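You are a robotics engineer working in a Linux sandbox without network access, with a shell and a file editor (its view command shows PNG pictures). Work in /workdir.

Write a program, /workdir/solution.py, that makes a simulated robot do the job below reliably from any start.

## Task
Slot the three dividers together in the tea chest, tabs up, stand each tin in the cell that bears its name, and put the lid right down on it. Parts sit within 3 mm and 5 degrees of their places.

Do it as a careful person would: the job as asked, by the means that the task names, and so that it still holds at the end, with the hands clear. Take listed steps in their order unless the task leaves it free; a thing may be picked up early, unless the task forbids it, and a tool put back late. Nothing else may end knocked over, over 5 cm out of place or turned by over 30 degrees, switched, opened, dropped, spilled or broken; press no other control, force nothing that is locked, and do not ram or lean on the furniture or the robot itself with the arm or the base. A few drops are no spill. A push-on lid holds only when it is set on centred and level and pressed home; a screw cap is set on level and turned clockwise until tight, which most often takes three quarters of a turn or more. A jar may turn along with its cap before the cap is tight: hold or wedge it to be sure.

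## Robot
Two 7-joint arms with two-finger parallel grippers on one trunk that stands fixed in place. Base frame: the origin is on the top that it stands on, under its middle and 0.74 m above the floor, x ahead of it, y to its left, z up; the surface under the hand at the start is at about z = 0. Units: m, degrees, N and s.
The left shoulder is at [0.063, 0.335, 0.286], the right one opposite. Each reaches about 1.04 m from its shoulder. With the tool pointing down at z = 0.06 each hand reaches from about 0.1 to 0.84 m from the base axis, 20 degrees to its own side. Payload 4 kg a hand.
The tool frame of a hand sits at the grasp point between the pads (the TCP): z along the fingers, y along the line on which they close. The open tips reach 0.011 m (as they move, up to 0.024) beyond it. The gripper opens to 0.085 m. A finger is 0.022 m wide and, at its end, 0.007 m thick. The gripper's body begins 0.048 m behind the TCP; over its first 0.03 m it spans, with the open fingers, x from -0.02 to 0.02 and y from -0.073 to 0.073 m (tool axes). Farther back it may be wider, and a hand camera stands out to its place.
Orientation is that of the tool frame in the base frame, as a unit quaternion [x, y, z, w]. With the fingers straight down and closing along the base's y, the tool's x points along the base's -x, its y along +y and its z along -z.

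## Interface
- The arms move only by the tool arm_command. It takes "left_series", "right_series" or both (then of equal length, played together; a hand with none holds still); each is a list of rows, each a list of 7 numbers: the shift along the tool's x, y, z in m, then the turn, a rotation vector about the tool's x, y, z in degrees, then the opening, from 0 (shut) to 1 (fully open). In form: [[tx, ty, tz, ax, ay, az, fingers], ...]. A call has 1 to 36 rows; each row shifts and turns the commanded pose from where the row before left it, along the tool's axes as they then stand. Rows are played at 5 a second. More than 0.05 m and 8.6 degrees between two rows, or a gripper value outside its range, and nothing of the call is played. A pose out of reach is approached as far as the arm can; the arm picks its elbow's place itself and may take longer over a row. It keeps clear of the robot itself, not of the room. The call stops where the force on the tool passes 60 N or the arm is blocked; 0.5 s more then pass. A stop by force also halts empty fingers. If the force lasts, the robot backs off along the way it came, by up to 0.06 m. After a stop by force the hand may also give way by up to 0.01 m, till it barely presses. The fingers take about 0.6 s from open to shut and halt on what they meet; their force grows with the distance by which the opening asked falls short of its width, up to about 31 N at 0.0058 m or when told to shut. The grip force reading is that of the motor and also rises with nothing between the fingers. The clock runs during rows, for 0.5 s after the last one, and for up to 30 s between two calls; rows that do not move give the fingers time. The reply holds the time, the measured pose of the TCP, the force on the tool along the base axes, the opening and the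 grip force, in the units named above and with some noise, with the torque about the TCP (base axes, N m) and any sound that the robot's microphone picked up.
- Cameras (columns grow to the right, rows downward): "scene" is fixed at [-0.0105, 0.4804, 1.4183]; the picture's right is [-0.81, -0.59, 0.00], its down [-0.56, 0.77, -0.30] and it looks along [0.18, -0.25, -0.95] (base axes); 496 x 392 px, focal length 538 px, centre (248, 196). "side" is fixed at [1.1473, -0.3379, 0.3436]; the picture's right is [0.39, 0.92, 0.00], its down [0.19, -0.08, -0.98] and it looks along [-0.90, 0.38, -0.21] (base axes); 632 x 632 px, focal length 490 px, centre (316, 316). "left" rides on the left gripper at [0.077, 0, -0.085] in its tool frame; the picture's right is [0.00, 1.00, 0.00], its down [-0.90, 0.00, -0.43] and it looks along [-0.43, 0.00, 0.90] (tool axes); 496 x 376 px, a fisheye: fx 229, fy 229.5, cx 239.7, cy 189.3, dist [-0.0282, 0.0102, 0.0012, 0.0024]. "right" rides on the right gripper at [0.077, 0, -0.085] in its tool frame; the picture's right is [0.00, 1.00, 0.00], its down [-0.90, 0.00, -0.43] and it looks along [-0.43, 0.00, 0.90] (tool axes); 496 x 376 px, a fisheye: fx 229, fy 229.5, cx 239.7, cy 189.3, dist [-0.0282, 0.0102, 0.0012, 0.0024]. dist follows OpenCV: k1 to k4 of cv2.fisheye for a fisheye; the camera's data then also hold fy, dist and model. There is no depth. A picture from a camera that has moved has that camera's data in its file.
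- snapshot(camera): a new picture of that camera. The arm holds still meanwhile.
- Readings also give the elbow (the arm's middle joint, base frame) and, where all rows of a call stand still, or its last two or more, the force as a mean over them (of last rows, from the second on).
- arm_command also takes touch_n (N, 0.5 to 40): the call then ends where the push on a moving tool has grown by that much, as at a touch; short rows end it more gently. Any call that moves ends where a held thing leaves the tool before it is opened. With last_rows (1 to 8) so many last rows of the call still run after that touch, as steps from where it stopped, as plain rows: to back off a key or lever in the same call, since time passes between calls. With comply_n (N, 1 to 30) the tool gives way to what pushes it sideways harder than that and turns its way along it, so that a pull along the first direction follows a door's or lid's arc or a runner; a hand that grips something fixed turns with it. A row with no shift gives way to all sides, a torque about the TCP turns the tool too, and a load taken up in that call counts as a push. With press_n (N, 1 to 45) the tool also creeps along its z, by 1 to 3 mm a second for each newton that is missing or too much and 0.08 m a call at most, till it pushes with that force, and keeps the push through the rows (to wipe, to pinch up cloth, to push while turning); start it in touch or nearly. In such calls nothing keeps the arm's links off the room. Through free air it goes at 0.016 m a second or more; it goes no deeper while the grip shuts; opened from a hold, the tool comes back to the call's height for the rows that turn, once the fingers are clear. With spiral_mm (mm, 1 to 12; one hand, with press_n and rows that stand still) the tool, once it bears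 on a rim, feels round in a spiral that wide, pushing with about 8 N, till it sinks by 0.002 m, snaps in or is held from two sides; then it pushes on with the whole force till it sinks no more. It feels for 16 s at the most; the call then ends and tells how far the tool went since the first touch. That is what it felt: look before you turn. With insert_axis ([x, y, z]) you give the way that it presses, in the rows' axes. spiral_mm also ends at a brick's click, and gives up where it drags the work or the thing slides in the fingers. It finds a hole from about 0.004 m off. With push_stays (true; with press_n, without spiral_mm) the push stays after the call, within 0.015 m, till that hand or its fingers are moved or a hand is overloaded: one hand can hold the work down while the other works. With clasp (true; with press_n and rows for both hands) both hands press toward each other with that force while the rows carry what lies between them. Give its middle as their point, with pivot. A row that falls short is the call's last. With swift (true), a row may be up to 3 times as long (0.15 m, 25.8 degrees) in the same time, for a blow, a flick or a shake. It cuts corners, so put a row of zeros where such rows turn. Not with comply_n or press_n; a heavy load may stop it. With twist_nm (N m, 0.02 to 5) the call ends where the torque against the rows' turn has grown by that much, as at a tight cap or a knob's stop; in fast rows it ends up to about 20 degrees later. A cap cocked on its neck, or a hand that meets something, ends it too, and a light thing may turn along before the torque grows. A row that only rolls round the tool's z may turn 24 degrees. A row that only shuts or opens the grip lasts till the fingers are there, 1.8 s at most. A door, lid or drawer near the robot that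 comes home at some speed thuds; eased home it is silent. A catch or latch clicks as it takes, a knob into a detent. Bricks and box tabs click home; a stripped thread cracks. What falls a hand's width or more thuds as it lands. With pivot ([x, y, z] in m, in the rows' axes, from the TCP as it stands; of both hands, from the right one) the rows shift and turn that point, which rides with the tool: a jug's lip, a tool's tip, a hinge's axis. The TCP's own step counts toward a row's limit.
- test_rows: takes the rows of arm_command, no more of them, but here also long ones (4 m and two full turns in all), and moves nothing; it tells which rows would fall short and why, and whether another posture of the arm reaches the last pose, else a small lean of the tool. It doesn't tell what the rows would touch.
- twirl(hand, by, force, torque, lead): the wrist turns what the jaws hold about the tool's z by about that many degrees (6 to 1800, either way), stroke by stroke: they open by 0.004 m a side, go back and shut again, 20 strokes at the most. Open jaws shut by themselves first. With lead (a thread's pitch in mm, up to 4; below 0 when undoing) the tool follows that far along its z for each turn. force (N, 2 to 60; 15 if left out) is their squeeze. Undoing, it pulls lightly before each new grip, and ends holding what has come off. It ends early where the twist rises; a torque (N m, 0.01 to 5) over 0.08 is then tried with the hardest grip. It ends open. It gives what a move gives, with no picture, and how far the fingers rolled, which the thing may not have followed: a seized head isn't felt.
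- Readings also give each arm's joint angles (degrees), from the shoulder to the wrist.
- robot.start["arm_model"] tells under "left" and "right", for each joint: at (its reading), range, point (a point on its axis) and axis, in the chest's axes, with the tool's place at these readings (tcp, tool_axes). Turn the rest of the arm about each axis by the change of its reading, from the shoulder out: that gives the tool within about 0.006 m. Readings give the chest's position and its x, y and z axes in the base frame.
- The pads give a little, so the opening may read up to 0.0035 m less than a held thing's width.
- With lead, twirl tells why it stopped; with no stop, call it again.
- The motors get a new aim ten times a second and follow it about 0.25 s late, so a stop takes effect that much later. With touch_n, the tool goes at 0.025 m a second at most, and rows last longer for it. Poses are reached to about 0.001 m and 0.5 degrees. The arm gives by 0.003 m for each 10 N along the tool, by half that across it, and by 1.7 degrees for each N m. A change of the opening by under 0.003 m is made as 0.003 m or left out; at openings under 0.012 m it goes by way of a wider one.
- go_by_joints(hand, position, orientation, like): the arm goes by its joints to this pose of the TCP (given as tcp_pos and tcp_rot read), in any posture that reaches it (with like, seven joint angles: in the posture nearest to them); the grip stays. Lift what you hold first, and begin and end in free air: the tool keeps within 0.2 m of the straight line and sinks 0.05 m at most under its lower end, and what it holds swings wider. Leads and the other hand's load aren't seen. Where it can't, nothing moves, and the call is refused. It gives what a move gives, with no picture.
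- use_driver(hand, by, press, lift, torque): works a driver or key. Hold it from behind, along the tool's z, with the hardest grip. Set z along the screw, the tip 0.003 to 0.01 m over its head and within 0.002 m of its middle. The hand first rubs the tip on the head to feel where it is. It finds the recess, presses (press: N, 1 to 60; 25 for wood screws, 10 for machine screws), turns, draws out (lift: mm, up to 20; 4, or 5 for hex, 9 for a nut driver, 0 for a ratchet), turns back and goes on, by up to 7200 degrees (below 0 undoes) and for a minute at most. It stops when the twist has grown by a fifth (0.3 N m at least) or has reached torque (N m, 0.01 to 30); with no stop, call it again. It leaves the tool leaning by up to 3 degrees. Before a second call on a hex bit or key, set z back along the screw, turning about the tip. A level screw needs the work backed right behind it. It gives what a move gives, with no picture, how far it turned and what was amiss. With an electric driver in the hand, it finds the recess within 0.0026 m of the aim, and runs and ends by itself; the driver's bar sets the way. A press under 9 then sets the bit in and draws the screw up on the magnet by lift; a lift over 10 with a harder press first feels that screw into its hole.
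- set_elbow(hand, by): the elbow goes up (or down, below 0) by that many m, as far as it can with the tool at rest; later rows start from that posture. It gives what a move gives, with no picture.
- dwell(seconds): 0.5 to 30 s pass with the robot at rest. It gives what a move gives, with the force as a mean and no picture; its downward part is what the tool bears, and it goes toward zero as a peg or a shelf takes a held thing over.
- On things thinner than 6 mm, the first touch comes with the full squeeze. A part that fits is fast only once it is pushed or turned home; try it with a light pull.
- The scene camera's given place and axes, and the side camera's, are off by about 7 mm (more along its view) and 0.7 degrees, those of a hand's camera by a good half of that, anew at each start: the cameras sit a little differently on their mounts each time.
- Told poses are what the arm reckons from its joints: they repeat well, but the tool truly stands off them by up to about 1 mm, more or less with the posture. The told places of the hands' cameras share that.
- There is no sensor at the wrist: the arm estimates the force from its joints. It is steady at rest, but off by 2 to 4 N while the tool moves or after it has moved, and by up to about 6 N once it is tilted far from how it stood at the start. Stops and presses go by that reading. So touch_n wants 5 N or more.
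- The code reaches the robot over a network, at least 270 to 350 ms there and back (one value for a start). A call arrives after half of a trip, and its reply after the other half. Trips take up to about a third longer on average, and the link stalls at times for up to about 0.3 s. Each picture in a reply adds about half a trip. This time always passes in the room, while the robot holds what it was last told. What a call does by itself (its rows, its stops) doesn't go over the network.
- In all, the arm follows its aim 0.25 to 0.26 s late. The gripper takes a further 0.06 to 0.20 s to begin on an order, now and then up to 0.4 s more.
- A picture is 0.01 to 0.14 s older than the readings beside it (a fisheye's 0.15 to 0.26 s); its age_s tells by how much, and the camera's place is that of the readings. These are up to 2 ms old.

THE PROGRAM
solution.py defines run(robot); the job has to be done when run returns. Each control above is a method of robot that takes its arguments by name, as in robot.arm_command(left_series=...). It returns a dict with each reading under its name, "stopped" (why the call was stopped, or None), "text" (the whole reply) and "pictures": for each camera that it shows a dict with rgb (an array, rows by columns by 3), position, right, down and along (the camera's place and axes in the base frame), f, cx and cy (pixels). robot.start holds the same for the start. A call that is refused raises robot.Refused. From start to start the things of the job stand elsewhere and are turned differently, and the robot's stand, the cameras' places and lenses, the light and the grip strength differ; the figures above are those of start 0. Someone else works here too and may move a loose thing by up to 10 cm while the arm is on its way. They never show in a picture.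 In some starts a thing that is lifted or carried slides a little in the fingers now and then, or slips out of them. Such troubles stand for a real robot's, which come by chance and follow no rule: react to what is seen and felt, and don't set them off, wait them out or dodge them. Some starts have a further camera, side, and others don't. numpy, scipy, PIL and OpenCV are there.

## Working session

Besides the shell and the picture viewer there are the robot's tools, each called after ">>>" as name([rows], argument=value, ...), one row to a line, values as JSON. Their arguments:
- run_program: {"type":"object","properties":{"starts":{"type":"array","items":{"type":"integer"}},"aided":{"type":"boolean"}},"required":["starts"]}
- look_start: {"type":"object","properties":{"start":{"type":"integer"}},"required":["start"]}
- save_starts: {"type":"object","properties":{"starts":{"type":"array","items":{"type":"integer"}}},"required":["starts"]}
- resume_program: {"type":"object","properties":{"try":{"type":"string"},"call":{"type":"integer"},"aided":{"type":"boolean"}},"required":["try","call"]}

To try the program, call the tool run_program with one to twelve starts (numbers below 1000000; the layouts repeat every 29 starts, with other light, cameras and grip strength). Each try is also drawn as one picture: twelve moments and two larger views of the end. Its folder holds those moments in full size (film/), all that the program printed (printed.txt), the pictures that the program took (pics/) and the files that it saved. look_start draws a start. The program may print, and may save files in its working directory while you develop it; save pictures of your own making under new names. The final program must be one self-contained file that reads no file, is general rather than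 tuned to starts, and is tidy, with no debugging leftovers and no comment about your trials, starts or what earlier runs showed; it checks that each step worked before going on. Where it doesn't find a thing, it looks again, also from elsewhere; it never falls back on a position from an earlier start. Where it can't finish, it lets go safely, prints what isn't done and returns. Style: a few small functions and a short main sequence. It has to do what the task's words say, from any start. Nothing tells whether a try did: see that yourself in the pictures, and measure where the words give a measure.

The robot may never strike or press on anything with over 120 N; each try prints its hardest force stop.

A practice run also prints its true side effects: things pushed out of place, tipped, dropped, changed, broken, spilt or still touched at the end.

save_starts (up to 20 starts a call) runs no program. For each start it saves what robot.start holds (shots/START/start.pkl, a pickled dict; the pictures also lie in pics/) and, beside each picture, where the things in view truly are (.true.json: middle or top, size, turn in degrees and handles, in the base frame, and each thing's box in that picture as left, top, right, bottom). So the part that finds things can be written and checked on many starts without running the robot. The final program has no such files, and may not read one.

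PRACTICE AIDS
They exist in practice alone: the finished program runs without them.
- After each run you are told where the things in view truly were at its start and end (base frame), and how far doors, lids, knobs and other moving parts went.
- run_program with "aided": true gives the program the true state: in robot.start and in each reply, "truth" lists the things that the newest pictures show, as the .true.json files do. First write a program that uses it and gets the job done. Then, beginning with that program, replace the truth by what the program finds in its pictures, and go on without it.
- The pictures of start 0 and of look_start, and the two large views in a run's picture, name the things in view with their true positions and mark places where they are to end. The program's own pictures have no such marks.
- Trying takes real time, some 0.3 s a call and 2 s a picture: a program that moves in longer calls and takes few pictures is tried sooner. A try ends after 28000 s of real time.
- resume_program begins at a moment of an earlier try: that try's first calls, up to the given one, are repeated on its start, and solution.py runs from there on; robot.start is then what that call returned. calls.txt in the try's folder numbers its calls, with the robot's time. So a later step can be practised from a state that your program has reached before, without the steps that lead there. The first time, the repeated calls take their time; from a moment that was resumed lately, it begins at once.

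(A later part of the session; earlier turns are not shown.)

```bash
cd /workdir; cat src/c_sight.py
```

```text
# ---------------------------------------------------------------- sight

CAMERA_IN_TOOL = pose((77, 0, -85), (0, -25.41, 0)) @ pose(turn=(0, 0, 90))
Guess = namedtuple("Guess", "place flat merit gain share")


def likeness(light, colour):
    """How much each pixel looks like the colour, in any shade."""
    seen, own = np.log(light + 0.02), np.log(np.float32(colour) + 0.02)
    shade = (seen - own).mean(-1)
    off, hue = seen - own - shade[..., None], own - own.mean()
    along = dot(off, unit(hue))
    return np.exp(-0.5 * ((shade / 0.45) ** 2 + (along / (0.08 + 0.3 * norm(hue))) ** 2
                          + (dot(off, off) - along ** 2) / (0.07 + 0.05 * norm(hue)) ** 2))


class Picture:
    """A picture in linear light with the table white, and the camera that took it."""

    def __init__(self, shot, hand):
        self.told = pose(1000 * np.asarray(shot["position"]))
        self.told[:3, :3] = Rotation.from_matrix(np.transpose([shot["right"], shot["down"], shot["along"]])).as_matrix()
        self.focal = np.array([shot["f"], shot["fy"]])
        self.centre, self.dist = np.array([shot["cx"], shot["cy"]]), shot["dist"]
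        light = ((np.asarray(shot["rgb"], np.float32)[..., :3] / 255 + 0.055) / 1.055) ** 2.4
        grey = light.min(2)
        low, high = np.percentile(grey, (70, 90))
        self.light = light / light[(grey >= low) & (grey <= high)].mean(0)
        self.hand, self.tool = hand, self.told @ inv(CAMERA_IN_TOOL)
        self.fingers = [gripper(hand.width, self.tool), gripper(hand.other.width, hand.other.pose)]
        self.loads = [copy(each.load) for each in (hand, hand.other) if each.load]
        for load in self.loads:
            load.put(load.pose)

    @property
    def camera(self):
        return self.told @ self.hand.mount

    def radius(self, angle):
        return angle * np.polyval([*self.dist[::-1], 1], angle ** 2)

    def project(self, points, camera=None):
        seen = carry(inv(self.camera if camera is None else camera), points)
        angle = np.arctan2(norm(seen[..., :2], axis=-1), seen[..., 2])
        return unit(seen[..., :2]) * self.radius(angle)[..., None] * self.focal + self.centre

    def rays(self, pixels):
        flat, angles = (pixels - self.centre) / self.focal, np.linspace(0, 1.4, 1000)
        angle = np.interp(norm(flat, axis=-1), self.radius(angles), angles)[:, None]
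        return np.hstack([unit(flat) * np.sin(angle), np.cos(angle)]) @ self.camera[:3, :3].T

    def shows(self, pixels):
        inside = ((pixels > 4) & (pixels < np.array(self.light.shape[1::-1]) - 5)).all(-1)
        return inside & (norm(pixels - self.centre, axis=-1) < 232)

    def clearness(self, points):
        """How well the points show: large, from above and not behind a gripper or its load."""
        eye = self.camera[:3, 3]
        worth = self.shows(self.project(points)) * unit(points - eye)[..., 2] ** 4 * self.focal[0] / norm(points - eye, axis=-1)
        for cover in self.fingers + self.loads:
            worth[worth > 0] *= np.isinf(cover.hit(eye, points[worth > 0] - eye)[0])
        return worth

    @cached_property
    def paints(self):
        """How likely each coarse pixel is to show each paint; the tins may glare, and brass has many shades."""
        light = cv2.GaussianBlur(self.light, (3, 3), 0.7)[::2, ::2].reshape(-1, 3)
        alike = np.stack([likeness(light, colour) * (name != "vague") for name, colour in PAINTS.items()], -1)
        for name in CELLS:
            alike[:, PAINT[name]] += 0.4 * likeness(light, np.add(PAINTS[name], 0.22))
        alike[:, PAINT["brass"]] += likeness(light, (0.18, 0.09, 0.01)) + 0.5 * likeness(light, (1.0, 0.7, 0.25))
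        return (alike / (alike[:, PAINT["table"]:].sum(1, keepdims=True) + 0.02)).clip(max=1)

    @cached_property
    def coarse(self):
        """Every other pixel of every other row."""
        return np.stack(np.meshgrid(*(np.arange(0, size, 2) for size in self.light.shape[1::-1])), -1)

    def coarse_index(self, pixels):
        return np.ravel_multi_index(np.round(pixels / 2).astype(int).T[::-1], self.coarse.shape[:2], mode="clip")

    @cached_property
    def detail(self):
        """The picture's fine contrast, which does not depend on the lighting."""
        grey = np.log(self.light.mean(2) + 0.02)
        return np.tanh((cv2.GaussianBlur(grey, None, 1) - cv2.GaussianBlur(grey, None, 2.5)) / 0.08)

    def sample(self, pixels):
        flat = pixels.reshape(len(pixels), -1, 2).astype(np.float32)
        return cv2.remap(self.light, flat, None, cv2.INTER_CUBIC).clip(0).reshape(*pixels.shape[:-1], 3)


def clearest(pictures, thing):
    return max(pictures, key=lambda picture: picture.clearness(carry(thing.pose, thing.edges(25)[0])).mean())


def outline(picture, group, others, spacing=4):
    """Where the group's edges should show: points, the way across them and the change of colour."""
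    eye, points, lines = picture.camera[:3, 3], [], []
    for thing in group:
        corner, first, second = thing.edges(spacing)
        line = np.cross(first, second)
        across = unit(np.cross(line, corner - carry(inv(thing.pose), eye)))
        across *= np.sign(dot(across, first + second))[:, None]
        against_background = dot(across, first) * dot(across, second) > 0
        bulge = np.where(against_background[:, None], across, unit(first + second))
        rounding = thing.rounding * (abs(corner[:, 2:] - FLOOR) > 0.5)
        points.append(carry(thing.pose, corner + rounding * (bulge - first - second)))
        lines.append(carry(thing.pose, corner + line) - carry(thing.pose, corner))
        points[-1] = np.stack([points[-1], carry(thing.pose, corner)])
    (points, corners), lines = np.hstack(points), np.vstack(lines)
    pixels, distance = picture.project(corners), norm(corners - eye, axis=1)
    tangent = picture.project(corners + lines) - pixels
    everything = group + others + picture.fingers
    keep = picture.shows(pixels) & (norm(tangent, axis=1) * distance > 0.3 * picture.focal[0])
    keep[keep] = first_hit(everything, eye, unit(corners[keep] - eye))[0] > distance[keep] - 0.5
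    points, pixels, normal = points[keep], pixels[keep], unit(tangent[keep])[:, ::-1] * (1, -1)
    beside = pixels + np.array([-2.5, -0.3, 0.3, 2.5])[:, None, None] * normal
    _, paint, top = first_hit(everything, eye, picture.rays(beside.reshape(-1, 2)))
    shade = np.where(top, 1, 0.5) if group[0].pose[2, 2] > 0.99 else np.ones(len(top))
    tone = np.sqrt(COLOURS[paint] * np.where(paint >= PAINT["mint"], 0.75, shade)[:, None]).reshape(4, -1, 3)
    change = tone[2] - tone[1]
    keep = ((paint.reshape(4, -1) >= PAINT["table"]).all(0) & (norm(change, axis=1) > 0.15)
            & (tone[0] == tone[1]).all(1) & (tone[2] == tone[3]).all(1))
    return points[keep], normal[keep], unit(change[keep])


def find_edges(picture, points, normal, change, reach, faintest):
    """The edge of the right colours within reach of each point: its pixel, and whether there is one."""
    offsets = np.arange(-reach - 1.25, reach + 1.3, 0.25)
    pixels, tangent = picture.project(points), normal[:, ::-1] * (1, -1)
    light = picture.sample(pixels[:, None, None] + offsets[:, None, None] * normal[:, None, None]
                           + np.arange(-2, 3)[:, None] * tangent[:, None, None]).mean(2)
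    rise, offsets = light[:, 8:] - light[:, :-8], offsets[4:-4]
    tone = np.sqrt((light[:, 8:] + light[:, :-8]).mean(1, keepdims=True) / 2 + 0.01)
    slope = dot(rise / tone, change[:, None])
    before, peak, after = slope[:, :-2], slope[:, 1:-1], slope[:, 2:]
    merit = (peak >= before) * (peak > after) * (peak > faintest) * np.sqrt(abs(peak)) / (1 + (offsets[1:-1] / reach) ** 2)
    best = np.arange(len(points)), merit.argmax(1)
    before, peak, after = before[best], peak[best], after[best]
    offset = offsets[1:-1][best[1]] + 0.125 * (before - after) / np.minimum(before - 2 * peak + after, -1e-9)
    return pixels + offset[:, None] * normal, merit[best] > 0


def fit(pictures, group, others, give, about=None, calibrate=False, reaches=(5, 3, 2)):
    """Move group[0] onto the edges seen, by about `give` (mm, degrees) in the axes of `about`.

    With calibrate the camera's place on the hand is found too. Returns the share of edges that match.
    """
    thing, hand = group[0], pictures[0].hand
    first, mount = thing.pose, hand.mount
    about = first if about is None else about
    give = np.r_[give, [5, 5, 5, 0.6, 0.6, 0.6] if calibrate else np.zeros(6)]
    free, change = np.nonzero(give)[0], np.zeros(12)

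    def moved(change):
        return about @ pose(change[:3], change[3:6]) @ inv(about)

    def misses(change):
        shifted, fix = moved(change), pose(change[6:9], change[9:])
        return np.concatenate([dot(picture.project(carry(shifted, points), camera @ fix) - pixels, normal)
                               for picture, camera, points, pixels, normal in matches])

    cameras = [picture.camera for picture in pictures]
    for reach in reaches:
        matches, expected = [], 0
        for picture, camera in zip(pictures, cameras):
            points, normal, colours = outline(picture, group, others)
            expected += len(points)
            if len(points):
                pixels, seen = find_edges(picture, points, normal, colours, reach, thing.faintest_edge)
                matches.append((picture, camera, carry(inv(moved(change)), points[seen]), pixels[seen], normal[seen]))
        if expected < 20:
            return 0.0
        for _ in range(6):
            miss = misses(change)
            slopes = np.transpose([(misses(change + 0.01 * np.eye(12)[i]) - miss) / 0.01 for i in free])
            weighted = slopes.T / (0.4 ** 2 * (1 + (4 * miss / reach) ** 2))
            change[free] -= np.linalg.solve(weighted @ slopes + np.diag(give[free] ** -2.0),
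                                            weighted @ miss + change[free] / give[free] ** 2)
        thing.put(moved(change) @ first, thing.holder)
        if calibrate:
            hand.mount = mount @ pose(change[6:9], change[9:])
    return (abs(misses(change)) < 0.8).sum() / expected


def search(picture, group, others, span, turns, about=None):
    """Move group[0] to where its edges show best: by up to span and one of the turns, in the plane of `about`."""
    thing, first = group[0], group[0].pose
    about = first if about is None else about
    steps = np.arange(-span, span + 1, 2.5)
    shifts = np.array(list(product(steps, steps))) @ about[:3, :2].T
    best = -np.inf, first
    for turn in turns:
        thing.put(about @ upright(yaw=turn) @ inv(about) @ first, thing.holder)
        points, normal, change = outline(picture, group, others, spacing=thing.high.max() / 10)
        if len(points) > 10:
            pixels = picture.project(points + shifts[:, None])
            rise = np.sqrt(picture.sample(pixels + 2.5 * normal)) - np.sqrt(picture.sample(pixels - 2.5 * normal))
            score = (np.clip(dot(rise, change) / 0.3, -0.3, 1) * picture.shows(pixels)).sum(1) / (len(points) + 10)
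            score -= 0.03 * (norm(shifts, axis=1) / (span + 1) + abs(turn) / (max(turns) + 1))
            if score.max() > best[0]:
                best = score.max(), pose(shifts[score.argmax()]) @ thing.pose
    thing.put(best[1], thing.holder)


def sameness(before, now, part):
    """How much a held part looks as it did before in its hand's picture: near 1 unless it has slid."""
    eye, rays = now.camera[:3, 3], now.rays(now.coarse.reshape(-1, 2))
    seen = (part.hit(eye, rays)[0] < first_hit(now.fingers, eye, rays)[0]).reshape(now.coarse.shape[:2])
    inner = cv2.erode(np.uint8(seen & now.shows(now.coarse)), np.ones((3, 3))) > 0
    return unit(before.detail[::2, ::2][inner]) @ unit(now.detail[::2, ::2][inner])


def lettering(picture, tin, others):
    """The print on a tin's top as seen from straight above, in steps of half a mm; nothing where it is hidden."""
    steps = np.arange(-80, 81) / 2
    spots = np.array(list(product(steps, steps, [tin.high[0, 2]])))
    eye, points = picture.camera[:3, 3], carry(tin.pose, spots)
    seen = (abs(spots[:, :2]) < tin.high[0, :2] - 2.5).all(1)
    sights = points[seen] - eye
    seen[seen] = first_hit([tin, *others, *picture.fingers], eye, unit(sights))[0] > norm(sights, axis=1) - 0.5
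    ink = cv2.remap(picture.detail, np.float32(picture.project(points)).reshape(161, 161, 2), None, cv2.INTER_LINEAR)
    return ink * cv2.erode(np.uint8(seen).reshape(161, 161), np.ones((3, 3)))


def read_name(picture, tin, others):
    """Measure a tin by its name, which reads the same after a half turn. Returns whether the name shows."""
    ink = lettering(picture, tin, others)

    def matches(other, yaw=0):
        other = cv2.warpAffine(other, cv2.getRotationMatrix2D((80, 80), yaw, 1), other.shape)
        return fftconvolve(ink, other)[136:185, 136:185] / (norm(ink) * norm(other) + 1e-9)

    own = matches(ink)
    turns = [] if tin.lettering is None else [(matches(tin.lettering, yaw).max(), yaw) for yaw in np.arange(-8.25, 9, 0.5)]
    shift = (np.array(np.unravel_index(own.argmax(), own.shape)) - 24) / 4
    tin.put(tin.pose @ upright(*shift, 0, max([(0.3, 0), *turns])[1]), tin.holder)
    return own.max() > 0.25


GRID = 4
TABLE = np.stack(np.meshgrid(np.arange(-60, 720, GRID), np.arange(-780, 780, GRID), [0.0], indexing="ij"), -1)[:, :, 0]


@lru_cache(1)
def top_view(*pictures):
    """How likely each spot of the table is to show each paint, going by the clearest pictures."""
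    points = TABLE + (0, 0, 25)
    total, weights = np.zeros((*points.shape[:2], len(PAINTS)), np.float32), np.full(points.shape[:2], 1e-6)
    for picture in pictures:
        weight = picture.clearness(points) ** 2
        seen = weight > 0
        total[seen] += weight[seen, None] * picture.paints[picture.coarse_index(picture.project(points[seen]))]
        weights += weight
    total /= weights[..., None]
    # The black tin mirrors the lamps and the floor, so any small patch on the table may be it.
    total[..., PAINT["breakfast"]] += 0.4 * cv2.morphologyEx(total[..., PAINT["table"]], cv2.MORPH_BLACKHAT, np.ones((25, 25)))
    return total


def likely_places(view, group, others, count=4):
    """Poses where the group's colours show in a top view, with table around; the best first, with scores."""
    thing = group[0]
    half = int(norm(thing.high.max(0)[:2]) / GRID) + 12
    steps, size = np.arange(-half, half + 1) * GRID, (2 * half + 1,) * 2
    thing.put(np.eye(4))
    reach, paint, _ = first_hit(group, np.array([0, 0, 1e6]), unit(np.array(list(product(steps, steps, [-1e6])))))
    thing.put(None)
    body, paint = np.uint8(np.isfinite(reach)).reshape(size), paint.reshape(size)
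    around = cv2.dilate(body, np.ones((15, 15))) - cv2.dilate(body, np.ones((5, 5)))

    def share(mask, number, yaw):
        mask = cv2.warpAffine(np.float32(mask), cv2.getRotationMatrix2D((half, half), float(yaw), 1), size)
        return cv2.filter2D(view[..., number], -1, mask, borderType=cv2.BORDER_CONSTANT)

    masks = {p: (paint == p) / (paint == p).sum() - around / around.sum() for p in set(paint[paint > PAINT["table"]])}
    yaws = np.arange(0, 360 // len(thing.flips), 9)
    scores = [np.mean([share(mask, p, yaw) for p, mask in masks.items()], axis=0)
              * share(around / around.sum(), PAINT["table"], yaw).clip(max=0.4) / 0.4 for yaw in yaws]
    score, yaw = np.max(scores, axis=0), yaws[np.argmax(scores, axis=0)]
    for other in others:
        own = carry(inv(other.pose), TABLE)[..., :2]
        score[((own > other.low.min(0)[:2] - 12) & (own < other.high.max(0)[:2] + 12)).all(-1)] = 0
    score[norm(TABLE, axis=-1) < 95] = 0
    places = []
    for _ in range(count):
        spot = np.unravel_index(score.argmax(), score.shape)
        places.append((upright(*TABLE[spot], yaw[spot]), score[spot]))
        score[norm(TABLE - TABLE[spot], axis=-1) < 50] = 0
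    return places


class Evidence:
    """What a picture shows that the known things do not explain."""

    def __init__(self, picture, known):
        pixels = picture.coarse.reshape(-1, 2)
        self.picture, self.eye, self.rays = picture, picture.camera[:3, 3], picture.rays(pixels)
        self.reach, self.paint, _ = first_hit(known + picture.fingers, self.eye, self.rays)
        self.reach[~picture.shows(pixels) | (self.paint < PAINT["table"])] = 0
        alike = picture.paints.astype(np.float32)
        alike[:, PAINT["maple"]] += 0.5 * alike[:, PAINT["oak"]]    # maple in the shade
        fits = np.log(alike + 0.05)
        self.gain = fits - np.take_along_axis(fits, self.paint[:, None], 1)

    def at(self, points, paints):
        """How much better each of the paints at each of the points would explain the picture."""
        index = self.picture.coarse_index(self.picture.project(points))
        return self.gain[:, paints][index] * (norm(points - self.eye, axis=1) < self.reach[index])[:, None]

    def of(self, thing):
        """How much better the thing would explain each pixel that it changes."""
        reach, paint, _ = thing.hit(self.eye, self.rays)
        seen = (reach < self.reach) & (paint != self.paint) & (paint != PAINT["vague"])
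        return self.gain[seen, paint[seen]]


def climb(places, score, middle, size, dice):
    """Better each of many poses by random shifts, and turns about a point, that grow ever smaller."""
    scores = score(places)
    for reach in np.geomspace(15, 0.7, 120):
        steps = dice.normal(0, reach, (len(places), 6)) * (dice.random((len(places), 6)) < 0.4)
        tries = places.copy()
        tries[:, :3, :3] = Rotation.from_rotvec(steps[:, 3:] / size).as_matrix() @ places[:, :3, :3]
        tries[:, :3, 3] += steps[:, :3] + (places - tries)[:, :3, :3] @ middle
        new_scores = score(tries)
        better = new_scores > scores
        places[better], scores[better] = tries[better], new_scores[better]
    return places[np.argsort(-scores)]


def likely_poses(views, part, others, last, cell=3):
    """Poses of any kind in which all views show the part's colours: around its last pose, and straight below it."""
    dice, eyes = np.random.default_rng(0), np.array([view.eye for view in views])
    points, (paints, paint) = part.inside[0], np.unique(part.inside[1], return_inverse=True)
    shape, origin, middle = np.array([440, 440, 160]) // cell, np.r_[last[:2, 3] - 220, -cell / 2], points.mean(0)
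    cells = origin + cell * np.indices(shape).reshape(3, -1).T
    field = np.stack([view.at(cells, paints) for view in views], -1)
    field[gaps_to(others, cells, 1) == 0] = -1.5
    field[((cells == cells.min(0)) | (cells == cells.max(0))).any(1)] = -3

    def score(places):
        where = np.round((carry(places, points) - origin) / cell).astype(int)
        areas = abs(unit(eyes - places[:, None, :3, 3]) @ places[:, :3, :3]) @ (1 / np.ptp(points, axis=0))
        weights = areas if part.kind == "divider" else areas / areas.sum(1, keepdims=True)
        return dot(field[np.ravel_multi_index(where.T, shape, mode="clip").T, paint].mean(1), weights)

    hope = np.float64(field[:, np.bincount(paint).argmax()].mean(1)).clip(1e-3) ** 4 / (80 ** 2 + norm(cells - last[:3, 3], axis=1) ** 2)
    around = [upright(*spot, dice.uniform(0, 360)) @ pose(turn=(90 * dice.integers(4), 0, 0))
              @ pose(turn=(0, 90 * dice.integers(4), 0)) @ pose(-middle) for spot in dice.choice(cells, 1500, p=hope / hope.sum())]
    below = [raised(last, -dice.random() * last[2, 3]) for _ in range(100)]
    for starts, count in (around, 10), (below, 2):
        found = []
        for place in climb(np.array(starts), score, middle, points.std(0).max(), dice):
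            alike = [near(place @ pose(middle), known @ upright(yaw=flip) @ pose(middle), *limits)
                     for known in found for flip in part.flips for limits in ((10, 20), (50, 180))]
            if not any(alike[0::2]) and sum(alike[1::2]) < 7 * len(part.flips):
                found.append(place)
                yield place
            if len(found) == count:
                break


def locate(pictures, part, others, last, home):
    """Find a part that lies in any way near its last pose. Returns how well it shows, and its share of edges."""
    views, inside = [Evidence(picture, others) for picture in pictures], part.inside[0]
    body = np.array([0, 0, 23 if part.kind == "tin" else 20])

    def weigh(place, flat, share=None):
        if flat:
            place = turned(place, laying_down(place), carry(place, body))
            place = raised(place, (heights(others, carry(place, inside)) - carry(place, inside)[:, 2]).max() + 1)
        part.put(place)
        give = (3, 3, 0, 0, 0, 4) if flat else (3, 3, 3, 4, 4, 4)
        share = share or fit(pictures, [part], others, give, pose(carry(place, body)), reaches=(7, 5, 3, 2))
        gains, points = np.concatenate([view.of(part) for view in views]), carry(part.pose, inside)
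        gaps = gaps_to(others, points, 8)
        belief = np.mean((gaps > 0) & (points[:, 2] > -2)) ** 3 * (1 if flat else 0.8 if gaps.min() < 8 else 0.45)
        merit = gains.sum() * belief / (150 ** 2 + norm((carry(part.pose, body) - last[:3, 3])[:2]) ** 2)
        return Guess(part.pose, flat, merit, gains.sum() / (len(gains) + 300), share)

    guesses = [weigh(home, True, 0.6)] if part.kind == "tin" else []    # in its cell a tin shows few edges
    for place in raised(levelled(last), 6), *likely_poses(views, part, others, last):
        guesses += [weigh(place, False), weigh(part.pose, True)]
    best = max(guesses, key=lambda guess: guess.merit * (guess.share + 0.1))
    flipped = [weigh(best.place @ turned(np.eye(4), pose(turn=turn), body), best.flat) for turn in 180 * np.eye(3)]
    best = max([best] + flipped, key=lambda guess: guess.merit * (guess.share + 1))
    part.put(best.place)
    return best.gain, best.share
```

```bash
cd /workdir; cat src/e_bench.py src/f_job.py
```

```text
# ---------------------------------------------------------------- knowing where things are

SEEN = 0.5                                               # the share of a thing's edges that has to match
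SHOWN = 0.3                                              # how much better a part has to explain the pixels it covers
VIEWS = (250, 560, 80), (170, 160, 0), (460, 140, 0)     # x, y and yaw from which the left hand sees its half


class Bench:
    """The robot's hands, and the things as last seen."""

    def __init__(self, robot):
        self.robot, self.hands = robot, (Hand(robot, "left"), Hand(robot, "right"))
        self.hands[0].other, self.hands[1].other = self.hands[::-1]
        self.chest = Thing("chest", chest_boxes(), symmetric=False)
        self.stand = Thing("stand", stand_boxes(), symmetric=False)
        self.parts, self.surveys = make_parts(), 0
        for divider, slot in zip(self.parts, (0, -45, 45)):
            divider.holder, divider.local = self.stand, upright(0, slot, 6)

    def others(self, *things):
        return [thing for thing in (self.chest, self.stand, *self.parts) if thing not in things and thing.pose is not None]

    def split(self, thing):
        """The thing with all that it holds, and the other things."""
        group = [thing] + [part for part in self.parts if part.holder is thing]
        return group, self.others(*group)

    def park(self):
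        for hand in sorted(self.hands, key=lambda hand: hand.load is not None):
            hand.park()

    def survey(self):
        """Pictures of the whole table, each time from somewhat different places."""
        shift, turn = ((0, 0), (45, -25), (-20, 20))[self.surveys % 3]
        self.surveys, pictures = self.surveys + 1, []
        self.park()
        for hand in self.hands:
            for x, y, yaw in VIEWS:
                hand.travel(pointing_down(x + shift, y * hand.sign, 270, (yaw + turn) * hand.sign))
                pictures.append(hand.look())
            hand.park()
        return pictures

    def look_at(self, spot, bearings=(0,), leeway=180, slope=78):
        """Close pictures of a spot from about these sides, by the nearest free hand."""
        hand = min(self.hands, key=lambda hand: (hand.load is not None, norm(spot - hand.shoulder)))
        hand.other.park()
        pictures = []
        for bearing in bearings:
            views = {(bearing + off, slope + steeper): 1 - abs(off) / 200 - steeper / 40
                     for off, steeper in product(np.linspace(-leeway, leeway, 7), (0, 12))}
            with suppress(Blocked):
                hand.travel(choose_view(hand, np.r_[spot[:2], 30], views, 240))
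                pictures.append(hand.look())
        if not pictures:
            raise Blocked("there is no way to look at a thing")
        return pictures

    def measure(self, thing, picture, span=15, turns=range(-6, 7, 3)):
        """Fit a thing that stands on the table to a picture. Returns the share of its edges that match."""
        thing.put(levelled(thing.pose))
        search(picture, *self.split(thing), span, turns)
        return fit([picture], *self.split(thing), (3, 3, 0.5, 0.15, 0.15, 3))

    def measure_any_way(self, thing, picture):
        """Fit a thing that may as well be turned by a half or, if it is nearly square, by any angle."""
        first, fits, squarish = thing.pose, [], thing.high.max() < 70
        for yaw in range(0, 360 // len(thing.flips), 90 if squarish else 180):
            thing.put(first @ upright(yaw=yaw))
            fits.append((self.measure(thing, picture, 25, range(-40, 41, 8) if squarish else range(-20, 21, 5)), thing.pose))
        share, place = max(fits, key=lambda entry: entry[0])
        thing.put(place)
        return share

    def find(self, thing, pictures):
        """Search pictures of the table for a thing: its colours propose places and its edges decide."""
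        places, guesses = likely_places(top_view(*pictures), *self.split(thing)), []
        for place, score in places:
            if score > places[0][1] / 3:
                thing.put(place)
                share = self.measure_any_way(thing, clearest(pictures, thing))
                guesses.append(((share + 0.1) * score, share, thing.pose))
        for _, share, place in sorted(guesses, key=lambda guess: -guess[0])[:3]:
            thing.put(place)
            with suppress(Blocked):
                if share > SEEN or self.measure_any_way(thing, self.look_at(place[:3, 3])[0]) > SEEN:
                    return
        thing.put(None)

    def refresh(self, pictures, spot):
        """Measure the things around a spot again, where they show well."""
        for thing in self.others():
            if thing.holder is None and norm(thing.pose[:2, 3] - spot[:2]) < 170:
                place = thing.pose
                if self.measure(thing, clearest(pictures, thing)) < SEEN:
                    thing.put(place)

    def places_for(self, part):
        """Where a part may be: near its last place, or else wherever its colour shows."""
        if part.lost_at is not None:
            yield part.lost_at
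        for place, _ in likely_places(top_view(*self.survey()), *self.split(part), count=2):
            yield place

    def seek(self, part):
        """Find a part that may lie in any way, from several sides."""
        for place in self.places_for(part):
            for first, enough in (0, 0.45), (45, 0.3 if part.kind == "divider" else 0.42):
                pictures = self.look_at(place[:3, 3], range(first, 360, 90), 30, 58)
                self.refresh(pictures, place[:3, 3])
                gain, share = locate(pictures, part, self.others(part), place, self.chest.pose @ part.home)
                if gain > SHOWN and share > enough and norm(part.pose[:2, 3] - place[:2, 3]) < 110:
                    part.lost_at = part.pose
                    return
                place = part.pose
                part.put(None)
                if gain < SHOWN:
                    break
        raise Trouble(f"the {part.name} was not found")

    def take_stock(self):
        """Find everything anew that stands on the table."""
        pictures = self.survey()
        loose = [part for part in self.parts if part.holder is None]
        for thing in self.chest, self.stand, *loose:
            thing.put(None)
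        self.find(self.chest, pictures)
        if self.chest.pose is None:
            raise Trouble("the chest was not found")
        for hand in self.hands:
            if not hand.calibrated:
                self.calibrate(hand)
        standing = [self.stand] + [part for part in loose if part.lost_at is None]
        for thing in sorted(standing, key=lambda thing: (PAINT["breakfast"] in thing.paint, -thing.high.max())):
            self.find(thing, pictures)

    def calibrate(self, hand):
        """Find how the hand's camera really sits, from several views of the chest."""
        x, y = self.chest.pose[:2, 3]
        heading, pictures = np.degrees(np.arctan2(y - hand.shoulder[1], x - hand.shoulder[0])), []
        hand.other.park()
        for turn, ahead, height in (-80, 0, 130), (0, -30, 160), (80, 50, 130), (80, -30, 130):
            hand.travel(pointing_down(x + ahead, y, height, heading + turn * hand.sign))
            pictures.append(hand.look())
        hand.mount = np.eye(4)
        self.measure(self.chest, pictures[1], 25)
        self.chest.put(levelled(self.chest.pose))
        share = fit(pictures, *self.split(self.chest), (10, 10, 0, 0, 0, 3), calibrate=True, reaches=(14, 9, 5, 3, 2))
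        hand.calibrated = share > 0.75
        if not hand.calibrated:
            hand.mount = np.eye(4)
            raise Trouble(f"the {hand.side} camera's views of the chest disagree")

    def measure_load(self, hand, pictures):
        """Fit the held part, which may have slid between the pads, to the pictures; the last one shows it best."""
        part, fits = hand.load, []
        first, pads = part.pose, hand.pose @ pose((0, 0, TIP - 8), (90, 0, 0))
        for span, turns in (0, [0]), (5, range(-6, 7, 2)), (15, range(-24, 25, 3)):
            part.put(first, hand)
            search(pictures[-1], [part], self.others(part), span, turns, pads)
            share = fit(pictures, [part], self.others(part), (3, 3, 0.5, 0.5, 1, 3), pads)
            fits.append((share - span / 150, part.pose))
        share, place = max(fits, key=lambda entry: entry[0])
        part.put(place, hand)
        return share


# ---------------------------------------------------------------- the job

def goals_of(bench, part):
    return [bench.chest.pose @ part.home @ upright(yaw=flip) for flip in part.flips]


def misfit(part, goal):
    """How far the part's underside is from where the goal has it: sideways, and the least and most in height."""
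    corners = np.array(list(product(*zip(part.low.min(0)[:2], part.high.max(0)[:2]), [0])))
    off = carry(inv(goal) @ part.pose, corners) - corners
    return abs(off[:, :2]).max(), off[:, 2].min(), off[:, 2].max()


def is_seated(bench, part):
    return any(sideways < 4.5 and highest < 2.5 for sideways, _, highest in (misfit(part, goal) for goal in goals_of(bench, part)))


def can_go_in(part):
    return any(part.holder.grip is grip for grip in part.grips)


def confirm(bench, part, picture):
    """Measure a part that stands on the table or in the stand once more, from close by."""
    base, planned = part.holder or part, part.pose
    share = bench.measure_any_way(part, picture) if base is part else bench.measure(base, picture, 20, range(-12, 13, 3))
    if share < SEEN:
        raise part.lose("is not where it was") if base is part else Trouble(f"the {base.name} is not where it was")
    if not near(planned, part.pose, 25, 15):
        raise Lost(f"the {base.name} stands otherwise than it seemed")
    if part.kind == "tin":
        part.lettering = lettering(picture, part, bench.others(part))
    elif base is not part:
        fit([picture], [part], bench.others(part), (3, 0.5, 0, 0, 0, 0.5))


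def confirm_chest(bench, picture):
    """Measure the chest once more; where it has been moved, search the picture for it."""
    if bench.measure(bench.chest, picture) < SEEN:
        bench.find(bench.chest, [picture])
        raise Lost("the chest is not where it was")


def drag(bench, part):
    """Press the shut fingers on a part that has no room for a grip, and drag it clear."""
    hand, tool, shift = choose_drag(bench.hands, part, bench.others(part))
    hand.opening = 0
    hand.travel(raised(tool, 25))
    if not hand.move(raised(tool, -12), pace=2, touch_n=6):
        hand.move(pose(shift) @ hand.pose, pace=3, press_n=7)
    hand.lift(HOVER)


def pick_up(bench, part):
    """Grip the part, so that it can go in if that is possible, and lift it."""
    if part.pose is None:
        bench.seek(part)
    bench.park()
    for grips, goals in (part.grips, goals_of(bench, part)), (part.rough_grips, [raised(part.pose, CLEAR)]):
        with suppress(Blocked):
            hand, grip = choose_grip(bench.hands, part, grips, goals, bench.others(part))
            break
    else:
        drag(bench, part)
        raise part.lose("had to be dragged clear")
    hand.opening = min(85, grip.width + 16)
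    hand.travel(drawn_back(part.pose @ grip.tool, HOVER))
    if part.lost_at is None:
        confirm(bench, part, hand.look())
    if not hand.grasp(part.pose, grip):
        part.missed_at.append((part.pose @ grip.tool)[:3, 3])
        raise part.lose("was missed by the fingers")
    hand.load_picture = hand.look()
    fit([hand.load_picture], [part], bench.others(part), (0.5, 0.5, 0, 0, 0, 1.5), levelled(part.pose))
    hand.hold(part, grip)
    if not hand.lift(45):
        raise Trouble(f"the {part.name} did not come up")


def hand_over(bench, giver):
    """Pass a part that is held the wrong way to the other hand, which takes it so that it can go in."""
    part, taker = giver.load, giver.other
    taker.park()
    place, grip = choose_meeting(giver, goals_of(bench, part), bench.others(part))
    giver.travel(place)
    taker.opening = grip.width + 24
    taker.travel(drawn_back(part.pose @ grip.tool, 2 * HOVER))
    pictures = giver.look(), taker.look()
    bench.measure_load(giver, pictures)
    seen = copy(part)
    seen.put(part.pose)
    fit(pictures[1:], [seen], bench.others(part), (2, 2, 2, 1, 1, 1))
    if not taker.grasp(seen.pose, grip):
        taker.move(drawn_back(taker.pose, HOVER))
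        raise Trouble(f"the {taker.side} hand missed the {part.name}")
    part.put(seen.pose)
    taker.hold(part, grip)
    giver.let_go()
    giver.move(drawn_back(giver.pose, 2 * HOVER), pace=12)
    giver.park()


def watch(bench, hand):
    """Bring the other hand's camera to where it sees the held part from the side, before bare table if it can."""
    points = carry(hand.load.pose, hand.load.edges(8)[0])
    target, views = points.mean(0) - (0, 0, 30), {}
    across = np.degrees(np.arctan2(hand.pose[1, 1], hand.pose[0, 1]))
    for side, off, slope in product((0, 180), range(-48, 49, 16), (35, 45)):
        eye = eye_at(target, across + side + off, slope, 270)
        bare = np.isinf(first_hit(bench.others(hand.load), eye, unit(points - eye))[0]).mean()
        views[across + side + off, slope] = np.cos(np.radians(off)) * (0.3 + 0.7 * bare)
    hand.other.travel(choose_view(hand.other, target, views, 270))


def look_before(bench, hand, doubt):
    """Measure the chest under the held part; the other hand helps with the lid, and where the part may have slid."""
    part, chest, own = hand.load, bench.chest, hand.look()
    if part.kind != "lid":
        confirm_chest(bench, own)
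        if not doubt and sameness(hand.load_picture, own, part) > 0.6:
            return
    if hand.other.parked:
        watch(bench, hand)
    side, place = hand.other.look(), chest.pose
    confirm_chest(bench, side)
    if part.kind == "lid":
        bench.measure_load(hand, [own])
        share = fit([side], [part], bench.others(part), (2, 2, 1, 0.3, 0.3, 1))
    else:
        side.told = place @ inv(chest.pose) @ side.told
        chest.put(place)
        share = bench.measure_load(hand, [own, side])
    if share < 0.4:
        raise Trouble(f"the {part.name} is not seen in the hand")
    hand.load_picture = own


def lower(hand, goal):
    """Take the held part the last bit down to its goal. Returns whether it was felt to meet something."""
    if hand.load.kind == "tin":
        hand.pose = hand.told()
    above, below = (raised(goal, by) @ inv(hand.load.local) for by in (3, -8))
    return not hand.follow(line(hand.pose, above, 1) + line(above, below, 1), touch_n=6)


def set_in(bench, hand):
    """Line the held part up over its home and lower it till it is felt to stand; where it is caught, try again."""
    part, doubt = hand.load, hand.load.lost_at is not None
    goal = max(goals_of(bench, part), key=lambda goal: min(
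        hand.room((goal @ inv(part.local))[None])[0], hand_gap(goal @ inv(part.local), hand.width + 8, bench.others(part)) / 4))
    home = inv(bench.chest.pose) @ goal
    above = raised(part.entry[0], 15)

    def tool(place):
        return bench.chest.pose @ home @ place @ inv(part.local)

    hand.other.park()
    hand.travel(tool(above))
    for _ in range(7):
        look_before(bench, hand, doubt)
        if not near(hand.pose, tool(above), 7, 3):
            hand.move(tool(above), pace=5, touch_n=8)
            continue
        way = [hand.pose, *map(tool, part.entry), tool(upright(z=5))]
        rows = [row for start, end in zip(way, way[1:]) for row in line(start, end, 3.5)]
        if hand.follow(rows, touch_n=6) and lower(hand, bench.chest.pose @ home) and is_seated(bench, part):
            return
        doubt = True
        hand.lift(above[2, 3] - misfit(part, bench.chest.pose @ home)[1])
    raise Trouble(f"the {part.name} does not go in")


def leave(bench, hand):
    """Let go of the seated part, and see that it stays in its place."""
    part, chest = hand.load, bench.chest
    seated = inv(chest.pose) @ part.pose
    if part.kind == "lid":
        hand.follow([hand.pose] * 10, press_n=14)
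    hand.let_go()
    part.put(chest.pose @ raised(levelled(seated), part.home[2, 3]), chest)
    hand.lift(HOVER)
    picture, others = hand.look(), bench.others(part)
    if part.kind == "lid":
        fit([picture], [part], others, (1, 1, 0.5, 0.3, 0.3, 1))
    else:
        confirm_chest(bench, picture)
    if part.kind == "tin":
        seen = read_name(picture, part, others)
    else:
        gains = Evidence(picture, others).of(part)
        seen = gains.sum() > -1.2 * (len(gains) + 1) and is_seated(bench, part)
    if not seen:
        raise part.lose("is not seen in its place")


def centre(bench, hand, tin):
    """Take a tin by its knob again and shift it, till it stands in the middle of its cell."""
    for limits in (1.7, 3), (2, 3), (2.3, 3.5), (2.6, 4):
        goal = min(goals_of(bench, tin), key=lambda goal: norm(step(goal, tin.pose)))
        if near(goal, tin.pose, *limits):
            return
        hand.set_opening(hand.grip.width + 16)
        if not hand.grasp(tin.pose, hand.grip):
            break
        hand.pose = hand.told()
        hand.hold(tin, hand.grip)
        hand.lift(3)
        lower(hand, goal)
        leave(bench, hand)
    raise tin.lose("does not stand in the middle of its cell")


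def put_down(bench, hand):
    """Set the held part down on a free spot of the table, on whichever side is lowest, and let go."""
    part = hand.load
    hand.other.park()
    flat = laying_down(part.pose) @ hand.pose
    if hand.grip.width < 10 and (flat @ part.local)[2, 2] < 0.5:
        flat = flat @ pose(turn=(20, 0, 0))    # on an end or its tabs, a divider is to fall over
    load, options = np.vstack([hand.load_points(), gripper(hand.width, None).edges(25)[0]]), []
    for x, y, yaw in product(range(200, 481, 40), range(-120, 321, 40), range(0, 360, 45)):
        tool = upright(yaw=yaw) @ flat
        tool[:3, 3] = x, y * hand.sign, 1 - (load @ tool[2, :3]).min()
        options.append((tool,))
    tool, = best_option(options, hand.room(np.array(options)[:, 0]), lambda tool: min(
        hand_gap(tool, hand.width + 9, bench.others(part)) / 30, gaps_to(bench.others(part), carry(tool, load), 70).min() / 70))
    hand.travel(raised(tool, 30))
    hand.move(raised(tool, -10), pace=3, touch_n=6)
    hand.let_go()
    part.lose("was put down")
    hand.lift(HOVER)


def install(bench, part):
    """Get the part in. After a trouble the table is surveyed anew; after two, a held part is taken afresh."""
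    troubles, stale = 0, False
    for _ in range(16):
        try:
            if part.holder in bench.hands and (troubles >= 2 or not can_go_in(part)):
                troubles = 0
                put_down(bench, part.holder)
            if stale or bench.chest.pose is None:
                bench.take_stock()
                stale = False
            if part.holder not in bench.hands:
                pick_up(bench, part)
            if not can_go_in(part):
                hand_over(bench, part.holder)
            hand = part.holder
            set_in(bench, hand)
            leave(bench, hand)
            if part.kind == "tin":
                centre(bench, hand, part)
            return True
        except Lost as trouble:
            print(trouble)
        except (Trouble, bench.robot.Refused) as trouble:
            print(trouble)
            troubles, stale = troubles + 1, True
            if troubles == 4:
                break
    return False


def run(robot):
    bench = Bench(robot)
    for hand in bench.hands:
        hand.reset()
    left = list(bench.parts)
    while left and install(bench, left[0]):
        left.pop(0)
    with suppress(Trouble, robot.Refused):
        if left and left[0].holder in bench.hands:
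            put_down(bench, left[0].holder)
        bench.park()
    if left:
        print("not done:", ", ".join(part.name for part in left))
```

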